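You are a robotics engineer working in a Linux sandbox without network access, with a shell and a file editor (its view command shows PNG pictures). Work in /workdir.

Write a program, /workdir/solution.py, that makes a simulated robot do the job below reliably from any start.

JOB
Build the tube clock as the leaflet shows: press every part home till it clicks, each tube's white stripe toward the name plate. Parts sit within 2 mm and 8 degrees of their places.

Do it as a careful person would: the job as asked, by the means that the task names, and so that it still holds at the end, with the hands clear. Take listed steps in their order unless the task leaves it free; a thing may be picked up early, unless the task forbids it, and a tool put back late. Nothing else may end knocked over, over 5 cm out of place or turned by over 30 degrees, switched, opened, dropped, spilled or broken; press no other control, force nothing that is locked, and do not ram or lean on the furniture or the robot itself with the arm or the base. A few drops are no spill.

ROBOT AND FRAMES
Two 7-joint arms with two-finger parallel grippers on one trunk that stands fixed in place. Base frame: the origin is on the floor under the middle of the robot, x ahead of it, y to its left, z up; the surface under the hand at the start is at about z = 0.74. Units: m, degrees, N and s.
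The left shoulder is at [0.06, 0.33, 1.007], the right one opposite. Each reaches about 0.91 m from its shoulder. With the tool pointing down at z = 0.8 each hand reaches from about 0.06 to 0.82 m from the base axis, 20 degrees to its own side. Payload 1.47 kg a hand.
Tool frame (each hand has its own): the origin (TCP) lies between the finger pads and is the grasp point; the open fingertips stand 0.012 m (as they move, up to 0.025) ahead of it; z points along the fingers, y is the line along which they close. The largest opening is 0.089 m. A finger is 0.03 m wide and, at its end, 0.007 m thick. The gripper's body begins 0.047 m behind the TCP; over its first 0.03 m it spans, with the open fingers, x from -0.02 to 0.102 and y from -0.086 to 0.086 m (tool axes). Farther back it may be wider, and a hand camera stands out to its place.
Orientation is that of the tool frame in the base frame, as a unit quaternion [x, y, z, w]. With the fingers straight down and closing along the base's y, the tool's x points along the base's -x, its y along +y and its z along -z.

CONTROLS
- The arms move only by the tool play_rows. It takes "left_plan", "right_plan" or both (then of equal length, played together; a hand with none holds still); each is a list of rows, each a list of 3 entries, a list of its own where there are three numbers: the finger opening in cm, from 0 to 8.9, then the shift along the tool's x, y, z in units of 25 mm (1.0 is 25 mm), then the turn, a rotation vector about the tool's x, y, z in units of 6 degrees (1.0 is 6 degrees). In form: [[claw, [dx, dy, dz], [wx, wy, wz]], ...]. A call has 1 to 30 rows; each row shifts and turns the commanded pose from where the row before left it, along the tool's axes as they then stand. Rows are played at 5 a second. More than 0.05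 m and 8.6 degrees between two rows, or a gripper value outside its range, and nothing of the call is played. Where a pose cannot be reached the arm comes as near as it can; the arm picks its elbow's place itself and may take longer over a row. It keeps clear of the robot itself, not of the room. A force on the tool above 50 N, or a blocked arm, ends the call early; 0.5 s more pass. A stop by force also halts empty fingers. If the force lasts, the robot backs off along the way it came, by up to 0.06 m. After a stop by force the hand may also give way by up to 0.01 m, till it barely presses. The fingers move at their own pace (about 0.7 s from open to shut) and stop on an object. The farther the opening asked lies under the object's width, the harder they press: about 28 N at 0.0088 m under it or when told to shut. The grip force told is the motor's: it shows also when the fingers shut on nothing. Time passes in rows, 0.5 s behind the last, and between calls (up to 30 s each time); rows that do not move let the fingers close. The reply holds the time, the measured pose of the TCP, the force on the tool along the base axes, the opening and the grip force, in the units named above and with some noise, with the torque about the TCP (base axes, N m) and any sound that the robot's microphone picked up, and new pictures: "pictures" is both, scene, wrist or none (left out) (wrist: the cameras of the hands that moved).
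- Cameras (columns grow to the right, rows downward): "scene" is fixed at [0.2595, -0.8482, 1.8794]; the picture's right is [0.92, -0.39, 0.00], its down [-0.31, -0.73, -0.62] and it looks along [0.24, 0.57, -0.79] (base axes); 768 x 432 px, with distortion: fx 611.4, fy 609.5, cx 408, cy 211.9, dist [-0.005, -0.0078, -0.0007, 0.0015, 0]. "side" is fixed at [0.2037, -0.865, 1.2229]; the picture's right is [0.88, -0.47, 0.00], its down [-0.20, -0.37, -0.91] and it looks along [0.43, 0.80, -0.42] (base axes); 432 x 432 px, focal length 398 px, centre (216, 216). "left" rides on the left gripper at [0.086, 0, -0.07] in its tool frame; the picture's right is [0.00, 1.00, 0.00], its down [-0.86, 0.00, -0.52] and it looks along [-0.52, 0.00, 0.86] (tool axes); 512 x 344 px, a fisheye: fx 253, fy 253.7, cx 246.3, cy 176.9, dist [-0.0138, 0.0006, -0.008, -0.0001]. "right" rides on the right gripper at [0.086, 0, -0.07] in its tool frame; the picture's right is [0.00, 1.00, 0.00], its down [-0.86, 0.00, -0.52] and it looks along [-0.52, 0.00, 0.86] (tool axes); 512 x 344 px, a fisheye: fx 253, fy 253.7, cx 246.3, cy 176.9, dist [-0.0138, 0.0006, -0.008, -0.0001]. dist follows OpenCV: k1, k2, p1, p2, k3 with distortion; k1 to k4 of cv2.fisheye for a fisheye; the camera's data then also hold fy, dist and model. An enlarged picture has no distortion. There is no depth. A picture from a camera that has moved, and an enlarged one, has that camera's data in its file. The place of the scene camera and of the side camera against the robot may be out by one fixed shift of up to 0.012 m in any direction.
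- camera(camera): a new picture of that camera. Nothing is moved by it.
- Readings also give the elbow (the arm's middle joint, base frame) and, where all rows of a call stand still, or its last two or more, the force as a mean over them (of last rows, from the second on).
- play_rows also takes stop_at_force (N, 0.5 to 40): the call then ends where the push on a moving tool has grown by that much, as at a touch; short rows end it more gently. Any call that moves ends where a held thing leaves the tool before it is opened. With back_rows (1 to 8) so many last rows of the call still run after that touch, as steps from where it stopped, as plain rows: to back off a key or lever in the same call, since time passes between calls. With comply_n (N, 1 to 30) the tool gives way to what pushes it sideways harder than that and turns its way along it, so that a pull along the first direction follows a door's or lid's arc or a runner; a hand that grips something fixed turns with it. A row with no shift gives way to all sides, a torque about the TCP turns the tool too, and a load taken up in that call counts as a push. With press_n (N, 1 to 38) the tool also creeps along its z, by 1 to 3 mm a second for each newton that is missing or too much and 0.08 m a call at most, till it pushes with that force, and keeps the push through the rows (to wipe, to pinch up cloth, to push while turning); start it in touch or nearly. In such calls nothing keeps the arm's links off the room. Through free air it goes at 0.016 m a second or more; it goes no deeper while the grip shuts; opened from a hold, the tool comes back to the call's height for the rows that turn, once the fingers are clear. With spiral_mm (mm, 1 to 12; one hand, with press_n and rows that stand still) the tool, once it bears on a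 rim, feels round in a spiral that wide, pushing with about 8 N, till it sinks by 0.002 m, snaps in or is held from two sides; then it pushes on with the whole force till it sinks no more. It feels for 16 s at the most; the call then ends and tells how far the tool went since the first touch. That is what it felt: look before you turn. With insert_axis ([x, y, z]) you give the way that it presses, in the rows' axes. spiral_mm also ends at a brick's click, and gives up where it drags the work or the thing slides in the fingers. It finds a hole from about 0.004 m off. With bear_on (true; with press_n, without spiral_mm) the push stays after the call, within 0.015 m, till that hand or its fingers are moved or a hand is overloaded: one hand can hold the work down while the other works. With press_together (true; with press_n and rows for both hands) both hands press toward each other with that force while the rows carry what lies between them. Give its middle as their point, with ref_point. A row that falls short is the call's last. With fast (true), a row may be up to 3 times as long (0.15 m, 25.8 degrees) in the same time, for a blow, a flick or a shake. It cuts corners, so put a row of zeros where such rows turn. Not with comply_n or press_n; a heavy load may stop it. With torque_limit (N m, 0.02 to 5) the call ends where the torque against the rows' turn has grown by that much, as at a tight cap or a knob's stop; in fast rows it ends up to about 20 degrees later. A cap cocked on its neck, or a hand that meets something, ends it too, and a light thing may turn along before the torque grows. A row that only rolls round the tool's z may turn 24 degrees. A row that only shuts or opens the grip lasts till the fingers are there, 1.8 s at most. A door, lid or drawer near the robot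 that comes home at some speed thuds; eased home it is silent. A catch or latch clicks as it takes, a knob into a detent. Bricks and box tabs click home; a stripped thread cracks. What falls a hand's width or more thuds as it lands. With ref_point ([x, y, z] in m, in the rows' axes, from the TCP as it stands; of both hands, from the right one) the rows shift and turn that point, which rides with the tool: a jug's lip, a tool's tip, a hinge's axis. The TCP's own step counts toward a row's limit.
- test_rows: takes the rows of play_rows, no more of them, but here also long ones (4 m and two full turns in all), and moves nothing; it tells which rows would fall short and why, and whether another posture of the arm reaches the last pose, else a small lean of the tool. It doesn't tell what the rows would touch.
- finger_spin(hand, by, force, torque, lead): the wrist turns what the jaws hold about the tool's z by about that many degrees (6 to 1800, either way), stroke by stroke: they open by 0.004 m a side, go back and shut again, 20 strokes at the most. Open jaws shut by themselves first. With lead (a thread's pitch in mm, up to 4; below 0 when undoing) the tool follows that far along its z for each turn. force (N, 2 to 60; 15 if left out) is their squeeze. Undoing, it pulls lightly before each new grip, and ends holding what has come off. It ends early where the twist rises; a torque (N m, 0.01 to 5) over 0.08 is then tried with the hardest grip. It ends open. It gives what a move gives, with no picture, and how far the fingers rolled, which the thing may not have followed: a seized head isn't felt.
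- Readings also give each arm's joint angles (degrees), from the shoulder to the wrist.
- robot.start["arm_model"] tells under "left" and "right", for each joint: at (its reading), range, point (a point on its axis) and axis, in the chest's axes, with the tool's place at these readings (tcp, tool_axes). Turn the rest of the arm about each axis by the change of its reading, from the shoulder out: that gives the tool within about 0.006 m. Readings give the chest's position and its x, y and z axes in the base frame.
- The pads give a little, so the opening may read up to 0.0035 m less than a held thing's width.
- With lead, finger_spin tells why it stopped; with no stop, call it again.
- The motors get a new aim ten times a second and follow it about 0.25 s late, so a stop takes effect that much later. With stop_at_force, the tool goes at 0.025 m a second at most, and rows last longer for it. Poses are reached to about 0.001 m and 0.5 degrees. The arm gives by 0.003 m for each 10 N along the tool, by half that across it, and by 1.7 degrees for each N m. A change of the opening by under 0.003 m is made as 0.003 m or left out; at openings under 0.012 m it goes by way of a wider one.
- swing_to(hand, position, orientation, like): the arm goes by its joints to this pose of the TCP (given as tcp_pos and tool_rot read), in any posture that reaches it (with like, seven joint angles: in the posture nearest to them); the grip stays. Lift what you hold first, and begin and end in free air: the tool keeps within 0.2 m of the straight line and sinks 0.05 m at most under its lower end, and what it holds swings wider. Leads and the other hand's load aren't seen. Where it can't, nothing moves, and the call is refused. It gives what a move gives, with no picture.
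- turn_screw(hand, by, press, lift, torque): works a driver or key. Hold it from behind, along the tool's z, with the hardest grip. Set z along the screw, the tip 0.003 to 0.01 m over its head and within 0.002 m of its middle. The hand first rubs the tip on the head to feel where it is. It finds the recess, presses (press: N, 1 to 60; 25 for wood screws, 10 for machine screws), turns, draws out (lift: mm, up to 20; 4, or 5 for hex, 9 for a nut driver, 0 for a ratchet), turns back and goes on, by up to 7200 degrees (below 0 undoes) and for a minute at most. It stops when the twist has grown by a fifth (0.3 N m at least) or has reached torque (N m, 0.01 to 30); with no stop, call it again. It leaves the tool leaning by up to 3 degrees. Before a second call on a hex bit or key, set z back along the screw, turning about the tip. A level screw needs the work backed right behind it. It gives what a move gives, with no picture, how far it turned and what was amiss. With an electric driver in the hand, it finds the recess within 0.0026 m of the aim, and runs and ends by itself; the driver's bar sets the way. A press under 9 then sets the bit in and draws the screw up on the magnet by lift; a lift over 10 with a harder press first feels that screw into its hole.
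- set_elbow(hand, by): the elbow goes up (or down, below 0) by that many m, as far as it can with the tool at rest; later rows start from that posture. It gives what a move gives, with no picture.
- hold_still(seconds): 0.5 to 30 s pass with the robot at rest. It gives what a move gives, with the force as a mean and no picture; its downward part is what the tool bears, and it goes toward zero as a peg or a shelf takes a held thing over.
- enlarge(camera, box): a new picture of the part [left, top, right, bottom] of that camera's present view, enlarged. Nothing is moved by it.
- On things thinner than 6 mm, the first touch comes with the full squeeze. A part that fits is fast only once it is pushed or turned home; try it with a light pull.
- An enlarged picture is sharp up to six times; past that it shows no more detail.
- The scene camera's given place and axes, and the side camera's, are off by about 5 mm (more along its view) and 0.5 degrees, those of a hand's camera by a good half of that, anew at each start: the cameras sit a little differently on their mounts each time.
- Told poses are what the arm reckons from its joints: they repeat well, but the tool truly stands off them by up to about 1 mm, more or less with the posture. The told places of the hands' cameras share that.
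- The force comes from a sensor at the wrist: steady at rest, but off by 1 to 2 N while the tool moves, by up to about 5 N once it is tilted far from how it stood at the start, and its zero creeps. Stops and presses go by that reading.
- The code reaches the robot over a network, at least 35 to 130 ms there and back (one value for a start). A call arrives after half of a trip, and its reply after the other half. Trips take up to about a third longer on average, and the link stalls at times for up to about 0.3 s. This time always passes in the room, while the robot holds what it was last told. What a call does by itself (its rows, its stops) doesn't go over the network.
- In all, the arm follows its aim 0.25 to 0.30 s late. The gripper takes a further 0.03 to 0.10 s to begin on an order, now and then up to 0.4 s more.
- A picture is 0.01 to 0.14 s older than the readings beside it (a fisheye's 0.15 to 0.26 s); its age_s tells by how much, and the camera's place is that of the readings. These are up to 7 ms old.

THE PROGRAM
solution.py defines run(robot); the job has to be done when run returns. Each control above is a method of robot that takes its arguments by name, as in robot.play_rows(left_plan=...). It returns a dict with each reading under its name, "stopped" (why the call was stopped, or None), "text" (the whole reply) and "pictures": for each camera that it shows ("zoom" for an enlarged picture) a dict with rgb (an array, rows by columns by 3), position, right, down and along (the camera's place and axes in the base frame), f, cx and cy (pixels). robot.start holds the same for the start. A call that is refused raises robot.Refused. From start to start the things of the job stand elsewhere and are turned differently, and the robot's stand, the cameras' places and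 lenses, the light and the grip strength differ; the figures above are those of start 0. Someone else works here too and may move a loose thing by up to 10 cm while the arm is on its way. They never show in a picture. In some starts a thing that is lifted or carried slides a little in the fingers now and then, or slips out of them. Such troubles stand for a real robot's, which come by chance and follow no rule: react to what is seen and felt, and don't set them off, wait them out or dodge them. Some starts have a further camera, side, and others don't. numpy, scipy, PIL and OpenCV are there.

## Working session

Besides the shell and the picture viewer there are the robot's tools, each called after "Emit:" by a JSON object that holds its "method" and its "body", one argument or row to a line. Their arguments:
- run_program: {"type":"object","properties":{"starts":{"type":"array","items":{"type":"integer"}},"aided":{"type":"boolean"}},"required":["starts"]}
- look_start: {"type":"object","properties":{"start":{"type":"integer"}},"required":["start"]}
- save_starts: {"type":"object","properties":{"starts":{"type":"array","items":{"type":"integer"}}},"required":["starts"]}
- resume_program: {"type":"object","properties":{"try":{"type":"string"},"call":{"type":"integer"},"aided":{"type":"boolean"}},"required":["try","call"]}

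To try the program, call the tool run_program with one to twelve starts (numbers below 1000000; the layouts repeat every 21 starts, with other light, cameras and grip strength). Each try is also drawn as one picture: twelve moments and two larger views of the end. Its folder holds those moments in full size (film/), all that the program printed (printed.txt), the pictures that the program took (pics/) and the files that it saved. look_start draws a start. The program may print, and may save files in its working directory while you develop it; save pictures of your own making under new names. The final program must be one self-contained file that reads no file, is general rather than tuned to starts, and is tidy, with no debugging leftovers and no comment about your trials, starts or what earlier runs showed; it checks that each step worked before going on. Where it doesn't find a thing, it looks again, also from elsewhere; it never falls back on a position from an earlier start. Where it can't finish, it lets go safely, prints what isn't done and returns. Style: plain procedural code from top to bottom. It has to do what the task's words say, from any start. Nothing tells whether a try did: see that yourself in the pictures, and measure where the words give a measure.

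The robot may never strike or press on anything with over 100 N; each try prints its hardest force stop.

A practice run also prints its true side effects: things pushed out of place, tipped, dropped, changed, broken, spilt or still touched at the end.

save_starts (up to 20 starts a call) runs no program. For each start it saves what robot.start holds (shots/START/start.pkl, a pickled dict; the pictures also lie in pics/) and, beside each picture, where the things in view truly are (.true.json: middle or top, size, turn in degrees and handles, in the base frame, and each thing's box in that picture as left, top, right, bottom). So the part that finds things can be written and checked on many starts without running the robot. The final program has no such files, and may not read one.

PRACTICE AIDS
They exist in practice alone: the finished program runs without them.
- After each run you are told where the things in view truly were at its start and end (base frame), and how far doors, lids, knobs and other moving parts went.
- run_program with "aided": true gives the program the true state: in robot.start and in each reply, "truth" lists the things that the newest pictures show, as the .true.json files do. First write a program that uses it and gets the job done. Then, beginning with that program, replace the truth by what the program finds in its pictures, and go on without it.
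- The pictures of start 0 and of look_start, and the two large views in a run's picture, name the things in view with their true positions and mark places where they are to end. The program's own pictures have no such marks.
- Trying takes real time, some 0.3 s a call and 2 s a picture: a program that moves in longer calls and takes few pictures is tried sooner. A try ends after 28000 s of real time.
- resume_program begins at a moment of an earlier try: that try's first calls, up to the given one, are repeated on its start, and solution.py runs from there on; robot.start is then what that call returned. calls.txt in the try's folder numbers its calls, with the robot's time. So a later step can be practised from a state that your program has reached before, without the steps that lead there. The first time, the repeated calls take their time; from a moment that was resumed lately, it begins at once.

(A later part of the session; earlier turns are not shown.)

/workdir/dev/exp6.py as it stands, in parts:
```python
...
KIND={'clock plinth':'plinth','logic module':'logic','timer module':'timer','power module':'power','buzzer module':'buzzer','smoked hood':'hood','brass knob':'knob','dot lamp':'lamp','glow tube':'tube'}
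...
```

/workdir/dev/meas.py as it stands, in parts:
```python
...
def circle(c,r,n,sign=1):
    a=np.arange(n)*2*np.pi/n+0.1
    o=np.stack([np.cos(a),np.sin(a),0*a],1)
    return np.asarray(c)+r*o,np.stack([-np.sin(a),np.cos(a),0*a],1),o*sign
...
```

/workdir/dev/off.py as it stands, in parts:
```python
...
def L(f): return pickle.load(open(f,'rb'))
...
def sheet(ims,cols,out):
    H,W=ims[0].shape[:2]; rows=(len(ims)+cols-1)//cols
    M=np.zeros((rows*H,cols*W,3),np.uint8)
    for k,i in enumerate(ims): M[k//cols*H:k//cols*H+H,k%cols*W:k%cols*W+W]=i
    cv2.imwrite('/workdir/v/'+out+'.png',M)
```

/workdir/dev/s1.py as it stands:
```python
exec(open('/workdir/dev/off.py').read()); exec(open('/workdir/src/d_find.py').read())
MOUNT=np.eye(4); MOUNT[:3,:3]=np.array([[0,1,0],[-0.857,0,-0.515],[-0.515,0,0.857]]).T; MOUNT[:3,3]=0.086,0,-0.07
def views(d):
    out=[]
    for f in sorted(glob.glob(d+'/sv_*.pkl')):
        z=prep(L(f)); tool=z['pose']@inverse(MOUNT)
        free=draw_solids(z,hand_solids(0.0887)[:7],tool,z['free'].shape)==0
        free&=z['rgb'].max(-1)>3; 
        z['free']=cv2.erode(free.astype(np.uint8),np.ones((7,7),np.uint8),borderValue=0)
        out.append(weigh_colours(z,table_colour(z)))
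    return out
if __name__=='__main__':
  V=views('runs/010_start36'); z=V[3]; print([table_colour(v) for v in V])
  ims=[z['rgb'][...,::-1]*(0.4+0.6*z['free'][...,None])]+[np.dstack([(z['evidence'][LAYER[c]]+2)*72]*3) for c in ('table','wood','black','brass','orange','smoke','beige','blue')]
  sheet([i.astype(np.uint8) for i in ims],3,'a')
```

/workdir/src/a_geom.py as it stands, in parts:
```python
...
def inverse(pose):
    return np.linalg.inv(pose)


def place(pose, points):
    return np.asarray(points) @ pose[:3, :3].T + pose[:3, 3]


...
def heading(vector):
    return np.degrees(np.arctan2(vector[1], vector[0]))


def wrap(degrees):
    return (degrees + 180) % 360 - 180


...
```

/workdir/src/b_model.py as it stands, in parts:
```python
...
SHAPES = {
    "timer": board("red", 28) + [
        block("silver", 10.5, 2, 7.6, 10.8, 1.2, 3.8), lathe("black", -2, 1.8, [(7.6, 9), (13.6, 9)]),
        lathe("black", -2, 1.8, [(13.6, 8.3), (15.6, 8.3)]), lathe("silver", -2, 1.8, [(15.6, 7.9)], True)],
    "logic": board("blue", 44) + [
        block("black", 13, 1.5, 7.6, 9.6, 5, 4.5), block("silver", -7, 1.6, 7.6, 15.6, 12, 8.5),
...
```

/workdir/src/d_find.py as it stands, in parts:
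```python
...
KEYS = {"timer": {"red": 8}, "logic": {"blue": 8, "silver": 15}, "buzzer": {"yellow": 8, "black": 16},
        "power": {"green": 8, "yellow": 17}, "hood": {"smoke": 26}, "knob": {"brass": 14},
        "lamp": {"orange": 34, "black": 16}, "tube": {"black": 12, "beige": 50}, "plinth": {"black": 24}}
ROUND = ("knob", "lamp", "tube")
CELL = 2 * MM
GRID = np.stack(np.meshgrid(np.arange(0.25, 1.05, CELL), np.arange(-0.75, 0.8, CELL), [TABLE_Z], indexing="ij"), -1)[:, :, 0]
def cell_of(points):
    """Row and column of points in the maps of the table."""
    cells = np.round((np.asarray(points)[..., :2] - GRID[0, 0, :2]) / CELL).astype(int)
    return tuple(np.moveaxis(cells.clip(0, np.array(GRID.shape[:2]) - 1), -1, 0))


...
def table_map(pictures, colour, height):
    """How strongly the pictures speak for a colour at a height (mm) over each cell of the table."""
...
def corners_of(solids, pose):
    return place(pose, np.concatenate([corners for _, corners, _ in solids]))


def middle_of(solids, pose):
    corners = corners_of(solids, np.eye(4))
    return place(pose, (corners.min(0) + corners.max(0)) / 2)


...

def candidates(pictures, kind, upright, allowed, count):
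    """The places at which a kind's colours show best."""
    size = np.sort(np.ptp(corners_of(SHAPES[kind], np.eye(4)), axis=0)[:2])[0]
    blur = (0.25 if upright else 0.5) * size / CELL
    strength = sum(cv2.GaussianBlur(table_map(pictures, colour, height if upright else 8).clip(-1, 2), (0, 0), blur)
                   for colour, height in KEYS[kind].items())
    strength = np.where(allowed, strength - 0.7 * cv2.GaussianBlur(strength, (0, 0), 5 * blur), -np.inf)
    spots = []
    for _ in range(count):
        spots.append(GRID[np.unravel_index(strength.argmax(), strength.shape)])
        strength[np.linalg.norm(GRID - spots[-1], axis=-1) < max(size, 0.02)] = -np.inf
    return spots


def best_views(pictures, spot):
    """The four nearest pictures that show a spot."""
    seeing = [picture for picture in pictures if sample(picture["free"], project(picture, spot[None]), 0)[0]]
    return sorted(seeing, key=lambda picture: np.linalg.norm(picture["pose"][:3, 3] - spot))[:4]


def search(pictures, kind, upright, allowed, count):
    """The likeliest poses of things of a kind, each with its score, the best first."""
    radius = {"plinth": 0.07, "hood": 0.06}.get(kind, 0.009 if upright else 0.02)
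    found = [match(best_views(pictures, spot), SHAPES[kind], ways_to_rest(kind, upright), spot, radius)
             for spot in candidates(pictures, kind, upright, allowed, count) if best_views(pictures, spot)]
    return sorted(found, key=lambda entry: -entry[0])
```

View /workdir/start0/pics/000_scene.png

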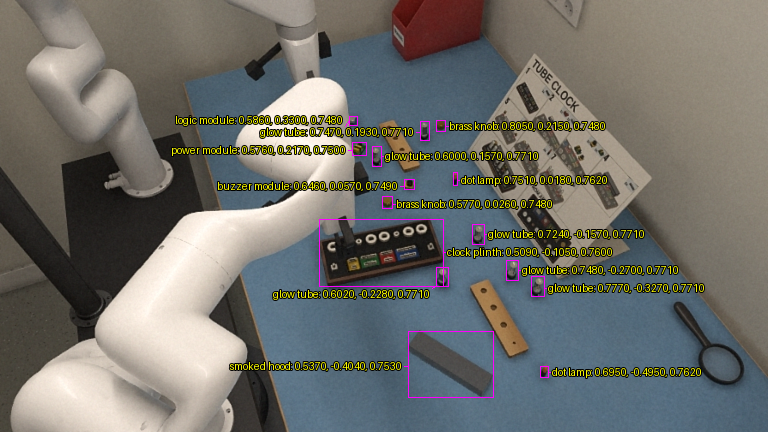

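```bash
cd /workdir; ls runs | tr '\n' ' '; ls runs/010_start36 | tr '\n' ' '; python3 - <<'E'
import pickle
t=pickle.load(open('runs/010_start36/truth.pkl','rb'))
print(type(t))
for x in (t.values() if isinstance(t,dict) else t): print(x)
E
cat dev/exp4.py | head -60
```

```text
002_start0 003_start0 004_start0 005_start15 005_start18 006_start15 006_start18 006_start39 007_start0 008_start0 009_start0 010_start22 010_start27 010_start31 010_start33 010_start34 010_start35 010_start36 010_start39 010_start40 011_start0 011_start11 011_start3 011_start8 012_start3 012_start5 012_start6 012_start8 013_start5 014_start5 014_start6 014_start8 015_start11 015_start3 015_start6 015_start8 016_start6 cal_left_0.pkl cal_left_0.png cal_left_1.pkl cal_left_1.png cal_left_2.pkl cal_left_2.png cal_right_0.pkl cal_right_0.png cal_right_1.pkl cal_right_1.png cal_right_2.pkl cal_right_2.png calls.txt film film.png hov_left_0.pkl hov_left_0.png hov_left_1.pkl hov_left_1.png hov_left_2.pkl hov_left_2.png hov_left_3.pkl hov_left_3.png hov_left_4.pkl hov_left_4.png hov_left_5.pkl hov_left_5.png hov_right_0.pkl hov_right_0.png hov_right_1.pkl hov_right_1.png hov_right_2.pkl hov_right_2.png hov_right_3.pkl hov_right_3.png pics printed.txt solution.py start.pkl sv_left_0.pkl sv_left_0.png sv_left_1.pkl sv_left_1.png sv_left_2.pkl sv_left_2.png sv_left_3.pkl sv_left_3.png sv_right_0.pkl sv_right_0.png sv_right_1.pkl sv_right_1.png sv_right_2.pkl sv_right_2.png sv_right_3.pkl sv_right_3.png svz_left_0.pkl svz_left_0.png svz_left_1.pkl svz_left_1.png svz_left_2.pkl svz_left_2.png svz_left_3.pkl svz_left_3.png svz_right_0.pkl svz_right_0.png svz_right_1.pkl svz_right_1.png svz_right_2.pkl svz_right_2.png svz_right_3.pkl svz_right_3.png truth.pkl <class 'list'>
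{'name': 'clock plinth', 'centre': [0.455, -0.088, 0.76], 'size': [0.26, 0.116, 0.041], 'yaw': -178.0, 'tilt': 0, 'foot_top_z': [0.74, 0.781]}
{'name': 'logic module', 'centre': [0.72, -0.033, 0.748], 'size': [0.044, 0.023, 0.016], 'yaw': 10.0, 'tilt': 0, 'foot_top_z': [0.74, 0.756]}
{'name': 'timer module', 'centre': [0.517, 0.024, 0.748], 'size': [0.028, 0.023, 0.016], 'yaw': -36.0, 'tilt': 0, 'foot_top_z': [0.74, 0.756]}
{'name': 'power module', 'centre': [0.448, 0.121, 0.75], 'size': [0.036, 0.023, 0.019], 'yaw': -178.0, 'tilt': 0, 'foot_top_z': [0.74, 0.759]}
{'name': 'buzzer module', 'centre': [0.763, 0.331, 0.749], 'size': [0.02, 0.023, 0.018], 'yaw': 131.0, 'tilt': 0, 'foot_top_z': [0.74, 0.758]}
{'name': 'smoked hood', 'centre': [0.442, -0.348, 0.753], 'size': [0.169, 0.04, 0.026], 'yaw': -36.0, 'tilt': 0, 'foot_top_z': [0.74, 0.766]}
{'name': 'brass knob', 'centre': [0.835, -0.317, 0.748], 'size': [0.022, 0.022, 0.015], 'yaw': 32.0, 'tilt': 0, 'foot_top_z': [0.74, 0.755]}
{'name': 'brass knob', 'centre': [0.652, -0.075, 0.748], 'size': [0.022, 0.022, 0.015], 'yaw': -2.0, 'tilt': 0, 'foot_top_z': [0.74, 0.755]}
{'name': 'dot lamp', 'centre': [0.686, 0.222, 0.745], 'size': [0.011, 0.011, 0.043], 'yaw': 78.0, 'tilt': 90, 'foot_top_z': [0.738, 0.753]}
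{'name': 'dot lamp', 'centre': [0.724, -0.279, 0.762], 'size': [0.011, 0.011, 0.043], 'yaw': 163.0, 'tilt': 0, 'foot_top_z': [0.74, 0.783]}
{'name': 'glow tube', 'centre': [0.465, 0.274, 0.771], 'size': [0.022, 0.022, 0.062], 'yaw': -163.0, 'tilt': 0, 'foot_top_z': [0.74, 0.801]}
{'name': 'glow tube', 'centre': [0.509, 0.411, 0.771], 'size': [0.022, 0.022, 0.062], 'yaw': -34.0, 'tilt': 0, 'foot_top_z': [0.74, 0.801]}
{'name': 'glow tube', 'centre': [0.694, 0.069, 0.771], 'size': [0.022, 0.022, 0.062], 'yaw': 140.0, 'tilt': 0, 'foot_top_z': [0.74, 0.801]}
{'name': 'glow tube', 'centre': [0.809, -0.395, 0.771], 'size': [0.022, 0.022, 0.062], 'yaw': -8.0, 'tilt': 0, 'foot_top_z': [0.74, 0.801]}
{'name': 'glow tube', 'centre': [0.624, -0.212, 0.771], 'size': [0.022, 0.022, 0.062], 'yaw': -51.0, 'tilt': 0, 'foot_top_z': [0.74, 0.801]}
{'name': 'glow tube', 'centre': [0.543, -0.213, 0.771], 'size': [0.022, 0.022, 0.062], 'yaw': 170.0, 'tilt': 0, 'foot_top_z': [0.74, 0.801]}
import pickle
np.set_printoptions(precision=2,suppress=True,linewidth=160)
KIND={'clock plinth':'plinth','logic module':'logic','timer module':'timer','power module':'power','buzzer module':'buzzer','smoked hood':'hood','brass knob':'knob','dot lamp':'lamp','glow tube':'tube'}
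def tpose(t): return shift(t['centre'][0],t['centre'][1],TABLE_Z)@spin(Z,t['yaw'])
N=[0]
def keep(name,z,**kw):
    N[0]+=1; pickle.dump(dict({k:v for k,v in z.items() if k!='layers'},**kw),open('%03d_%s.pkl'%(N[0],name),'wb'))
def six(T): return np.r_[T[:3,3]*1000,turn_vector(T)]
GR={'timer':((-2,1.9),18,8.8),'logic':((-7,1.6),17,8.8),'buzzer':((0,2),16,8.8),'power':((-6,1.5),17,8.8),'hood':((0,0),40,10),'knob':((0,0),22,2.5),'lamp':((0,0),11,9.5),'tube':((0,0),19,30)}
def run(robot):
    learn_arms(robot.start)
    T={}
    def add(r):
        for t in r.get('truth',[]): T[t['name'],tuple(t['centre'])]=t
    add(robot.start)
    park=lambda h: swing(robot,h,shift(0.28,0.5 if h=='left' else -0.5,1.03)@tool_down(35 if h=='left' else -35))
    park('right')
    PL={}
    for h,s in (('left',1),('right',-1)):
        swing(robot,h,shift(0.5,0.3*s,1.05)@tool_down(0,40)); add(robot.camera(camera=h))
        P=tpose([t for t in T.values() if 'plinth' in t['name']][0])
        az=heading(P[:3,3]-ARMS[h]['points'][0]); pics=[]
        for roll,dx in ((-120,0.03),(0,-0.03),(120,0.0)):
            swing(robot,h,shift(*place(P,[dx,0,0.15+dx]))@tool_down(az+roll)); robot.hold_still(seconds=0.5)
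            pics.append(close_up(robot,h,corners_of('plinth',P),0)); keep('cal',pics[-1])
        rings=[(c,v,tr and len(v)>4) for c,v,tr in SHAPES['plinth']]
        p,s_,m=fit_pose(pics,rings,P,[5,5,0,0,0,3],6,[2,2,3,.4,.4,.4])
        p,s_,m2=fit_pose([remount(z,m) for z in pics],SHAPES['plinth'],p,[5,5,0,0,0,3],1,[2,2,3,.4,.4,.4])
        ARMS[h]['fix']=m@m2; PL[h]=p
        print(h,'cal',six(m@m2),s_,six(inverse(P)@p))
        park(h)
    things=[(KIND[t['name']],tpose(t)) for t in T.values()]
    seats=[(k,shift(x*MM,0.027,0.0236)) for k,(x,_,_) in MODULES.items()]+[('hood',shift(0,0.027,0.0236))]+[('knob',shift(x*MM,.027,.030)) for x in KNOB_XS]+[('lamp',shift(x*MM,-.026,.0245)) for x in LAMP_XS]+[('tube',shift(x*MM,-.026,.024)) for x in TUBE_XS[:3]]
    last=None; done=[]; seats=seats[:4]; rng=np.random.default_rng(1)
    for kind,seat in seats:
        (gx,gy),w,fl=GR[kind]; plan=None
        for i,(k,P) in enumerate(things):
            if k!=kind or plan: continue
            for h in sorted(HANDS,key=lambda h:np.linalg.norm(P[:3,3]-ARMS[h]['points'][0])):
                for phi in (0,180):
                    G=shift(gx*MM,gy*MM,fl*MM+tip_reach(w*MM))@tool_down(phi)
                    if not plan and all(joints_for(h,x) is not None for x in (P@G,raised(P@G,0.12),PL[h]@seat@G,raised(PL[h]@seat@G,0.085)@shift(-0.04,0,0))): plan=i,h,P,G
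        if not plan: print('no plan',kind); continue
        i,h,P,G=plan; things.pop(i); arm=ARMS[h]
        if last and last!=h: park(last)
        last=h
        swing(robot,h,raised(P@G,0.12)); move_straight(robot,h,raised(P@G,0.07)); set_opening(robot,h,w*MM+0.014)
        z=close_up(robot,h,corners_of(kind,P)); rnd=kind in('knob','lamp','tube')
        P2,s,_=fit_pose([z],SHAPES[kind],P,[4,4,0,0,0,0 if rnd else 3],3); keep('hov_'+kind,z,P=P2)
        print('==',kind,h,'fit',six(inverse(P)@P2),round(s,2)); P=P2
        move_straight(robot,h,raised(P@G,0.02)); r=move_straight(robot,h,P@G,0.01,stop_at_force=4)
        print(' down',r['stopped'],six(inverse(P@G)@arm['tool']))
        r=set_opening(robot,h,0); print(' gap',arm['gap'],r[h+'_grip_force'],r[h+'_ft_force'])
        H=inverse(arm['tool'])@P; H=shift(y=-place(H,[gx*MM,gy*MM,0.012])[1])@H
        r=move_straight(robot,h,raised(arm['tool'],0.12),0.02); print(' lift',r['stopped'],arm['gap'])
        def inhand(tag):
            P=arm['tool']@H; z=close_up(robot,h,corners_of(kind,P),0.006)
            P2,s,_=fit_pose([z],SHAPES[kind],P,[1,1,1,1,2,0 if rnd else 1],2); keep(tag+kind,z,P=P2,P0=P)
            print(' inhand',six(inverse(P)@P2),round(s,2),arm['gap'])
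            return inverse(arm['tool'])@P2
```

```bash
cd /workdir; sed -i '/^def corners_of(kind, pose):/,$d' src/e_motion.py; tail -5 src/e_motion.py
cat > dev/s2.py <<'E'
exec(open('/workdir/dev/s1.py').read().split("if __name__")[0])
COUNT={'plinth':1,'hood':1,'timer':1,'logic':1,'buzzer':1,'power':1,'knob':2,'lamp':2,'tube':6}
for d in sys.argv[1:]:
    t0=time.time(); V=views(d); T=L(d+'/truth.pkl')
    allowed=(GRID[...,0]>0.33)&(GRID[...,0]<0.95)&(np.abs(GRID[...,1])<0.68)
    print(d,'views %.1f'%(time.time()-t0))
    for kind,n in COUNT.items():
        t0=time.time()
        F=search(V,kind,True,allowed,n+4)
        tr=[t for t in T if KIND[t['name']]==kind]
        s=''
        for sc,P in F:
            m=middle_of(SHAPES[kind],P)
            t=min(T,key=lambda t:np.hypot(*(m[:2]-t['centre'][:2]))); dd=np.hypot(*(m[:2]-t['centre'][:2]))*1000
            if KIND[t['name']]==kind and dd<15: s+=' [%.2f ok %.0f%s]'%(sc,dd,'' if kind in ROUND else ' y%.0f'%wrap(heading(P[:3,0])-t['yaw']))
            else: s+=' (%.2f %s)'%(sc,KIND[t['name']] if dd<25 else '%.2f,%.2f'%tuple(m[:2]))
        print(' %-7s %.1fs %d/%d'%(kind,time.time()-t0,len(tr),n),s)
        if kind=='plinth':
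            loc=place(inverse(F[0][1]),GRID); allowed=allowed&~((np.abs(loc[...,0])<0.135)&(np.abs(loc[...,1])<0.063))
E
python3 dev/s2.py runs/010_start36 runs/010_start22 runs/010_start27
```

```text
    middle = np.clip((pixels.min(0) + pixels.max(0)) / 2, half, size - half)
    box = np.r_[middle - half, middle + half].astype(int).tolist()
    return prepare(hand, robot.enlarge(camera=hand, box=box)["pictures"]["zoom"])


runs/010_start36 views 0.4
 plinth  3.2s 1/1  [0.28 ok 4 y-0] [0.27 ok 4 y-0] (-0.65 0.84,-0.11)
 hood    1.2s 1/1  [0.58 ok 5 y178] [0.55 ok 3 y178] [0.48 ok 2 y-180] (-0.51 0.81,-0.12) (-0.65 0.83,0.02)
 timer   1.0s 1/1  (-0.71 0.87,0.53) (-0.73 0.84,0.54) (-0.77 0.84,0.53) (-0.79 0.92,0.51) (-0.79 0.94,0.51)
 logic   1.2s 1/1  [0.35 ok 3 y1] (-0.13 0.85,0.20) (-0.16 0.79,-0.20) (-0.29 0.82,0.00) (-0.30 0.84,0.18)
 buzzer  0.8s 1/1  (0.25 0.34,0.52) (-0.45 knob) (-0.52 power) (-0.55 knob) (-0.69 0.40,0.68)
 power   0.8s 1/1  (0.14 0.33,0.15) (0.10 0.34,0.52) [0.04 ok 7 y-2] (-0.32 knob) (-0.66 0.39,0.68)
 knob    0.4s 2/2  [0.29 ok 6] [0.12 ok 4] (0.08 power) (-0.22 0.34,0.52) (-0.25 0.34,0.14) (-0.76 0.40,0.67)
 lamp    0.5s 2/2  [-0.04 ok 4] (-0.13 0.34,-0.24) (-0.45 tube) (-0.93 0.82,-0.07) (-0.97 0.81,-0.10) (-1.04 0.81,-0.15)
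 tube    0.8s 6/6  [0.58 ok 3] [0.55 ok 3] [0.53 ok 4] [0.51 ok 3] [0.50 ok 4] (-0.07 0.49,0.60) (-0.60 0.85,0.07) (-0.64 0.86,-0.07) (-0.76 0.87,0.11) (-0.77 0.82,0.56)
runs/010_start22 views 0.4
 plinth  3.3s 1/1  [0.28 ok 1 y0] [0.12 ok 7 y0] (-0.59 0.84,-0.01)
 hood    1.1s 1/1  [0.44 ok 4 y0] [0.36 ok 6 y-2] [0.28 ok 11 y0] (0.06 0.27,-0.70) (-0.30 0.44,0.64)
 timer   0.9s 1/1  (-0.72 0.84,0.67) (-0.72 0.86,0.67) (-0.74 0.88,0.67) (-0.76 0.90,0.67) (-0.76 0.93,0.67)
 logic   1.0s 1/1  [0.19 ok 1 y-4] (-0.10 0.80,0.31) (-0.18 0.82,-0.10) (-0.24 0.45,-0.30) (-0.36 hood)
 buzzer  0.8s 1/1  (0.26 0.34,0.15) (-0.53 knob) (-0.57 knob) (-0.62 power)
 power   0.8s 1/1  (0.13 0.40,0.67) [-0.11 ok 4 y-0] (-0.34 knob) (-0.37 knob)
 knob    0.3s 2/2  [0.37 ok 2] [0.36 ok 1] (0.01 power) (-0.22 0.42,-0.69) (-0.22 0.40,-0.69) (-0.23 0.44,-0.69)
 lamp    0.4s 2/2  (0.08 0.33,0.51) [-0.08 ok 1] [-0.21 ok 0] (-0.37 0.48,-0.27) (-0.70 tube)
 tube    0.6s 6/6  [0.68 ok 2] [0.59 ok 1] [0.51 ok 1] [0.50 ok 2] [0.48 ok 1] [0.45 ok 1] (-0.15 0.43,-0.23) (-0.68 0.82,0.17) (-0.70 0.86,0.05) (-0.74 0.82,0.21)
runs/010_start27 views 0.3
 plinth  4.3s 1/1  [0.38 ok 3 y-0] [0.38 ok 3 y-0] (-0.58 0.88,-0.04)
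 hood    1.5s 1/1  [0.78 ok 2 y-180] [0.73 ok 1 y-176] [0.73 ok 1 y-178] (-0.56 power) (-0.57 0.79,0.29)
 timer   0.8s 1/1  (-0.69 0.84,0.67) (-0.70 0.86,0.67) (-0.75 0.91,0.68) (-0.75 0.93,0.67)
 logic   1.1s 1/1  [0.40 ok 3 y-1] (-0.17 0.84,-0.12) (-0.18 0.84,0.29) (-0.33 0.84,0.22) (-0.37 0.45,-0.26)
 buzzer  0.8s 1/1  (0.26 0.39,0.68) (0.26 0.34,0.52) (-0.52 knob) (-0.57 knob) (-0.63 power)
 power   0.9s 1/1  [0.09 ok 7 y0] (-0.35 knob) (-0.40 knob)
 knob    0.3s 2/2  [0.41 ok 2] [0.20 ok 3] (-0.11 power) (-0.19 0.42,-0.69) (-0.20 0.45,-0.69) (-0.23 0.38,-0.69)
 lamp    0.4s 2/2  [0.09 ok 7] [-0.10 ok 1] (-0.84 0.85,0.01) (-0.87 0.85,-0.04) (-0.90 0.85,0.03) (-0.91 0.85,-0.06)
 tube    0.7s 6/6  [0.54 ok 3] [0.52 ok 0] [0.48 ok 1] [0.47 ok 3] [0.43 ok 3] [0.42 ok 3] (-0.67 0.86,0.16) (-0.74 0.89,0.02) (-0.87 0.89,-0.01) (-0.96 0.90,-0.07)
```

```bash
cd /workdir; python3 - <<'E'
exec(open('/workdir/dev/off.py').read())
ims=[L(f)['rgb'][...,::-1] for f in sorted(glob.glob('runs/010_start36/sv_*.pkl'))]
sheet(ims,3,'a')
E
```

```text
(no output)
```

View /workdir/v/a.png

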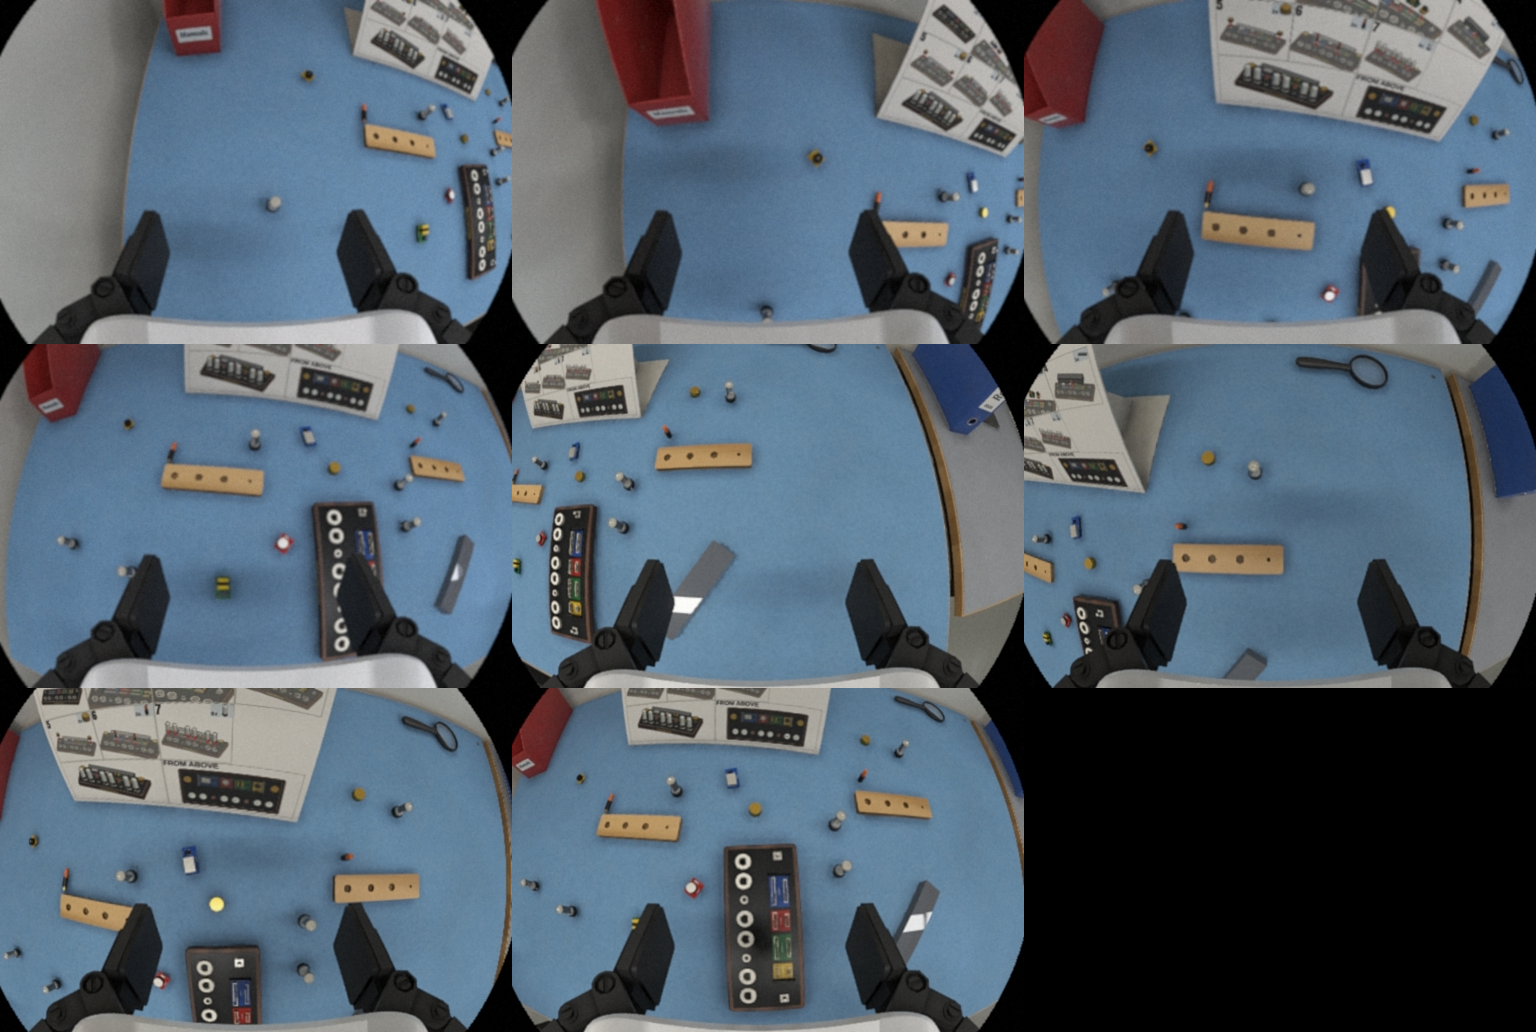

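```bash
cd /workdir; python3 - <<'E'
import re
s=open('src/d_find.py').read()
old=s[s.index('def candidates('):s.index('def best_views(')]
new='''def candidates(pictures, kind, upright, allowed, count):
    """The places at which a kind's colours show best, with bare table round them."""
    sizes = np.ptp(corners_of(SHAPES[kind], np.eye(4)), axis=0)
    blur = 0.25 * sizes[:2].min() / CELL
    strength = np.mean([cv2.GaussianBlur(table_map(pictures, colour, height if upright else 8), (0, 0), blur)
                        for colour, height in KEYS[kind].items()], 0)
    bare = table_map(pictures, "table", 7)
    strength += 0.4 * (2 * cv2.GaussianBlur(bare, (0, 0), 6 * blur) - cv2.GaussianBlur(bare, (0, 0), blur))
    strength[~allowed] = -np.inf
    spots = []
    for _ in range(count):
        spots.append(GRID[np.unravel_index(strength.argmax(), strength.shape)])
        strength[np.linalg.norm(GRID - spots[-1], axis=-1) < max(0.5 * sizes.max(), 0.02)] = -np.inf
    return spots


'''
open('src/d_find.py','w').write(s.replace(old,new))
s=open('dev/s1.py').read()
s=s.replace("np.ones((7,7),np.uint8)","np.ones((21,21),np.uint8)")
open('dev/s1.py','w').write(s)
E
python3 - <<'E'
exec(open('/workdir/dev/s1.py').read().split("if __name__")[0])
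ims=[]
for d in ('36','22','27'):
    V=views('runs/010_start'+d)
    for z in (V[0],V[5]): ims.append((np.clip(z['rgb'][...,::-1]*1.0+60*(1-z['free'][...,None])*[0,1,0],0,255)).astype(np.uint8))
sheet(ims,2,'a')
E
python3 dev/s2.py runs/010_start36 runs/010_start22 runs/010_start27
```

```text
runs/010_start36 views 0.3
 plinth  3.3s 1/1  [0.28 ok 3 y-0] [0.27 ok 5 y-0] (0.20 0.26,-0.74) (-0.63 0.83,-0.14)
 hood    1.0s 1/1  [0.58 ok 5 y-180] [0.53 ok 7 y178] (0.16 0.63,0.68) (0.12 0.75,0.67) (0.06 0.56,0.68)
 timer   1.0s 1/1  (-0.73 0.87,0.53) (-0.76 0.87,0.53) (-0.77 0.84,0.53) (-0.79 0.92,0.51) (-0.79 0.94,0.51)
 logic   1.2s 1/1  [0.35 ok 3 y1] [0.10 ok 7 y-3] (-0.17 0.79,-0.20) (-0.30 timer) (-0.31 0.47,0.30)
 buzzer  0.9s 1/1  [-0.39 ok 7 y-178] (-0.45 knob) (-0.48 power) (-0.53 knob)
 power   0.9s 1/1  [0.19 ok 6 y-2] (-0.32 knob) (-0.37 knob)
 knob    0.5s 2/2  [0.29 ok 6] (0.17 power) [0.12 ok 4]
 lamp    0.6s 2/2  (0.17 0.37,-0.22) (0.17 0.35,0.48) (0.16 0.35,0.11) [-0.04 ok 4] (-0.54 tube)
 tube    0.9s 6/6  [0.60 ok 2] [0.56 ok 4] [0.55 ok 3] [0.48 ok 3] [0.47 ok 4] [0.46 ok 4] (0.15 0.47,0.64) (-0.60 0.85,0.07)
runs/010_start22 views 0.4
 plinth  2.9s 1/1  [0.35 ok 1 y0] [0.31 ok 2 y0]
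 hood    0.8s 1/1  (0.51 0.37,-0.19) [0.41 ok 8 y0] (-0.09 0.55,0.67)
 timer   1.2s 1/1  (-0.70 0.85,0.67) (-0.71 0.84,0.67) (-0.74 0.89,0.67) (-0.75 0.87,0.67) (-0.75 0.91,0.67)
 logic   0.8s 1/1  [0.22 ok 1 y-4] (-0.18 0.82,-0.10)
 buzzer  1.0s 1/1  [-0.24 ok 2 y8] (-0.53 knob) (-0.55 knob) (-0.62 power)
 power   1.0s 1/1  [-0.12 ok 4 y-0] (-0.34 knob) (-0.36 knob)
 knob    0.4s 2/2  [0.37 ok 2] [0.36 ok 1] (0.01 power) (-0.31 buzzer)
 lamp    0.5s 2/2  (0.20 0.34,-0.18) (0.17 0.35,0.48) (0.16 0.35,0.11) (0.06 0.37,-0.21) (-0.01 0.33,-0.69) [-0.21 ok 0]
 tube    0.7s 6/6  [0.67 ok 2] [0.59 ok 1] [0.51 ok 1] [0.49 ok 2] [0.45 ok 1] [0.45 ok 3] (-0.67 0.82,0.17)
runs/010_start27 views 0.3
 plinth  3.4s 1/1  [0.40 ok 3 y2] [0.36 ok 3 y-0] (-0.57 0.95,-0.07)
 hood    1.0s 1/1  [0.71 ok 2 y-176] [0.61 ok 9 y-178] (-0.55 power)
 timer   1.0s 1/1  (-0.65 0.84,0.67) (-0.67 0.85,0.67) (-0.73 0.87,0.67) (-0.75 0.91,0.68) (-0.76 0.93,0.67)
 logic   0.9s 1/1  [0.40 ok 2 y3] (0.01 0.45,-0.26) (-0.04 0.45,-0.24) (-0.18 0.84,-0.12) (-0.21 timer)
 buzzer  1.0s 1/1  [-0.34 ok 1 y-1] (-0.52 knob) (-0.57 knob) (-0.69 power)
 power   0.9s 1/1  [-0.03 ok 7 y-19] (-0.35 knob) (-0.39 knob)
 knob    0.4s 2/2  [0.41 ok 2] [0.20 ok 3] (0.02 0.37,-0.69) (0.02 0.46,0.65) (-0.02 power) (-0.21 buzzer)
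 lamp    0.5s 2/2  (0.17 0.35,0.47) (0.17 0.35,0.11) (0.16 0.33,-0.54) [0.05 ok 7] (-0.09 0.32,-0.68) [-0.10 ok 1]
 tube    0.7s 6/6  [0.58 ok 3] [0.52 ok 0] [0.49 ok 3] [0.47 ok 2] [0.42 ok 3] [0.41 ok 3] (-0.69 0.86,0.15)
```

View /workdir/v/a.png

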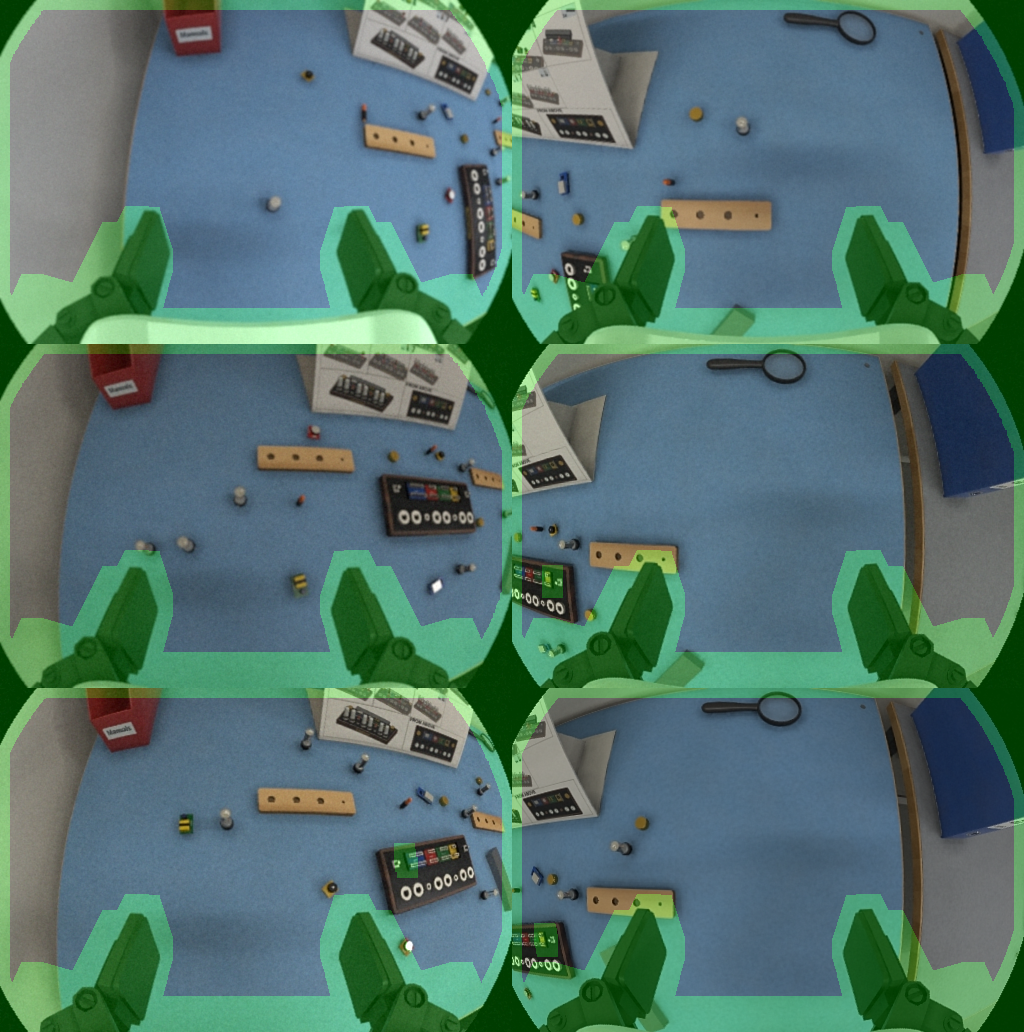

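```bash
cd /workdir; python3 - <<'E'
s=open('dev/s1.py').read()
s=s.replace("free&=z['rgb'].max(-1)>3; ","v,u=np.indices(free.shape); free&=np.hypot(u-z['cx'],v-z['cy'])<1.0*z['f']")
s=s.replace("np.ones((21,21),np.uint8)","np.ones((9,9),np.uint8)")
open('dev/s1.py','w').write(s)
E
python3 - <<'E'
exec(open('/workdir/dev/s1.py').read().split("if __name__")[0])
ims=[]
for d in ('36','22','39'):
    V=views('runs/010_start'+d); T=L('runs/010_start'+d+'/truth.pkl')
    bare=table_map(V,'table',8)
    G=lambda a,s: cv2.GaussianBlur(a,(0,0),s)
    blob=G(bare,12)-G(bare,2.5)+ (G(bare,12)-0.7)*0.7
    a=np.dstack([np.clip((bare+2)*90,0,255)]*3).astype(np.uint8); b=np.dstack([np.clip(blob*150,0,255)]*3).astype(np.uint8)
    for t in T:
        r,c=cell_of(np.array(t['centre'])); cv2.circle(b,(int(c),int(r)),12,(0,255,0),1)
    print(' '.join('%s %.2f'%(KIND[t['name']],cv2.dilate(blob,np.ones((5,5)))[cell_of(np.array(t['centre']))]) for t in T))
    ims+=[a[::-1,::-1],b[::-1,::-1]]
sheet(ims,2,'a')
E
```

```text
plinth -1.66 logic 1.37 timer 1.36 power 1.33 buzzer 1.62 hood -0.23 knob 1.58 knob 1.64 lamp 0.66 lamp -0.22 tube 0.91 tube 1.24 tube 1.11 tube 1.32 tube 1.25 tube 1.28
plinth -1.72 logic 1.10 timer 1.07 power 1.32 buzzer 1.53 hood -0.30 knob 1.37 knob 1.48 lamp 0.32 lamp 0.25 tube 1.34 tube 1.25 tube 0.97 tube 1.01 tube 1.20 tube 1.30
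plinth -1.72 logic 1.16 timer 1.41 power 1.46 buzzer 1.57 hood -0.06 knob 1.59 knob 1.64 lamp 0.55 lamp -0.56 tube 1.24 tube 1.01 tube 1.09 tube 1.17 tube 1.31 tube 1.28
```

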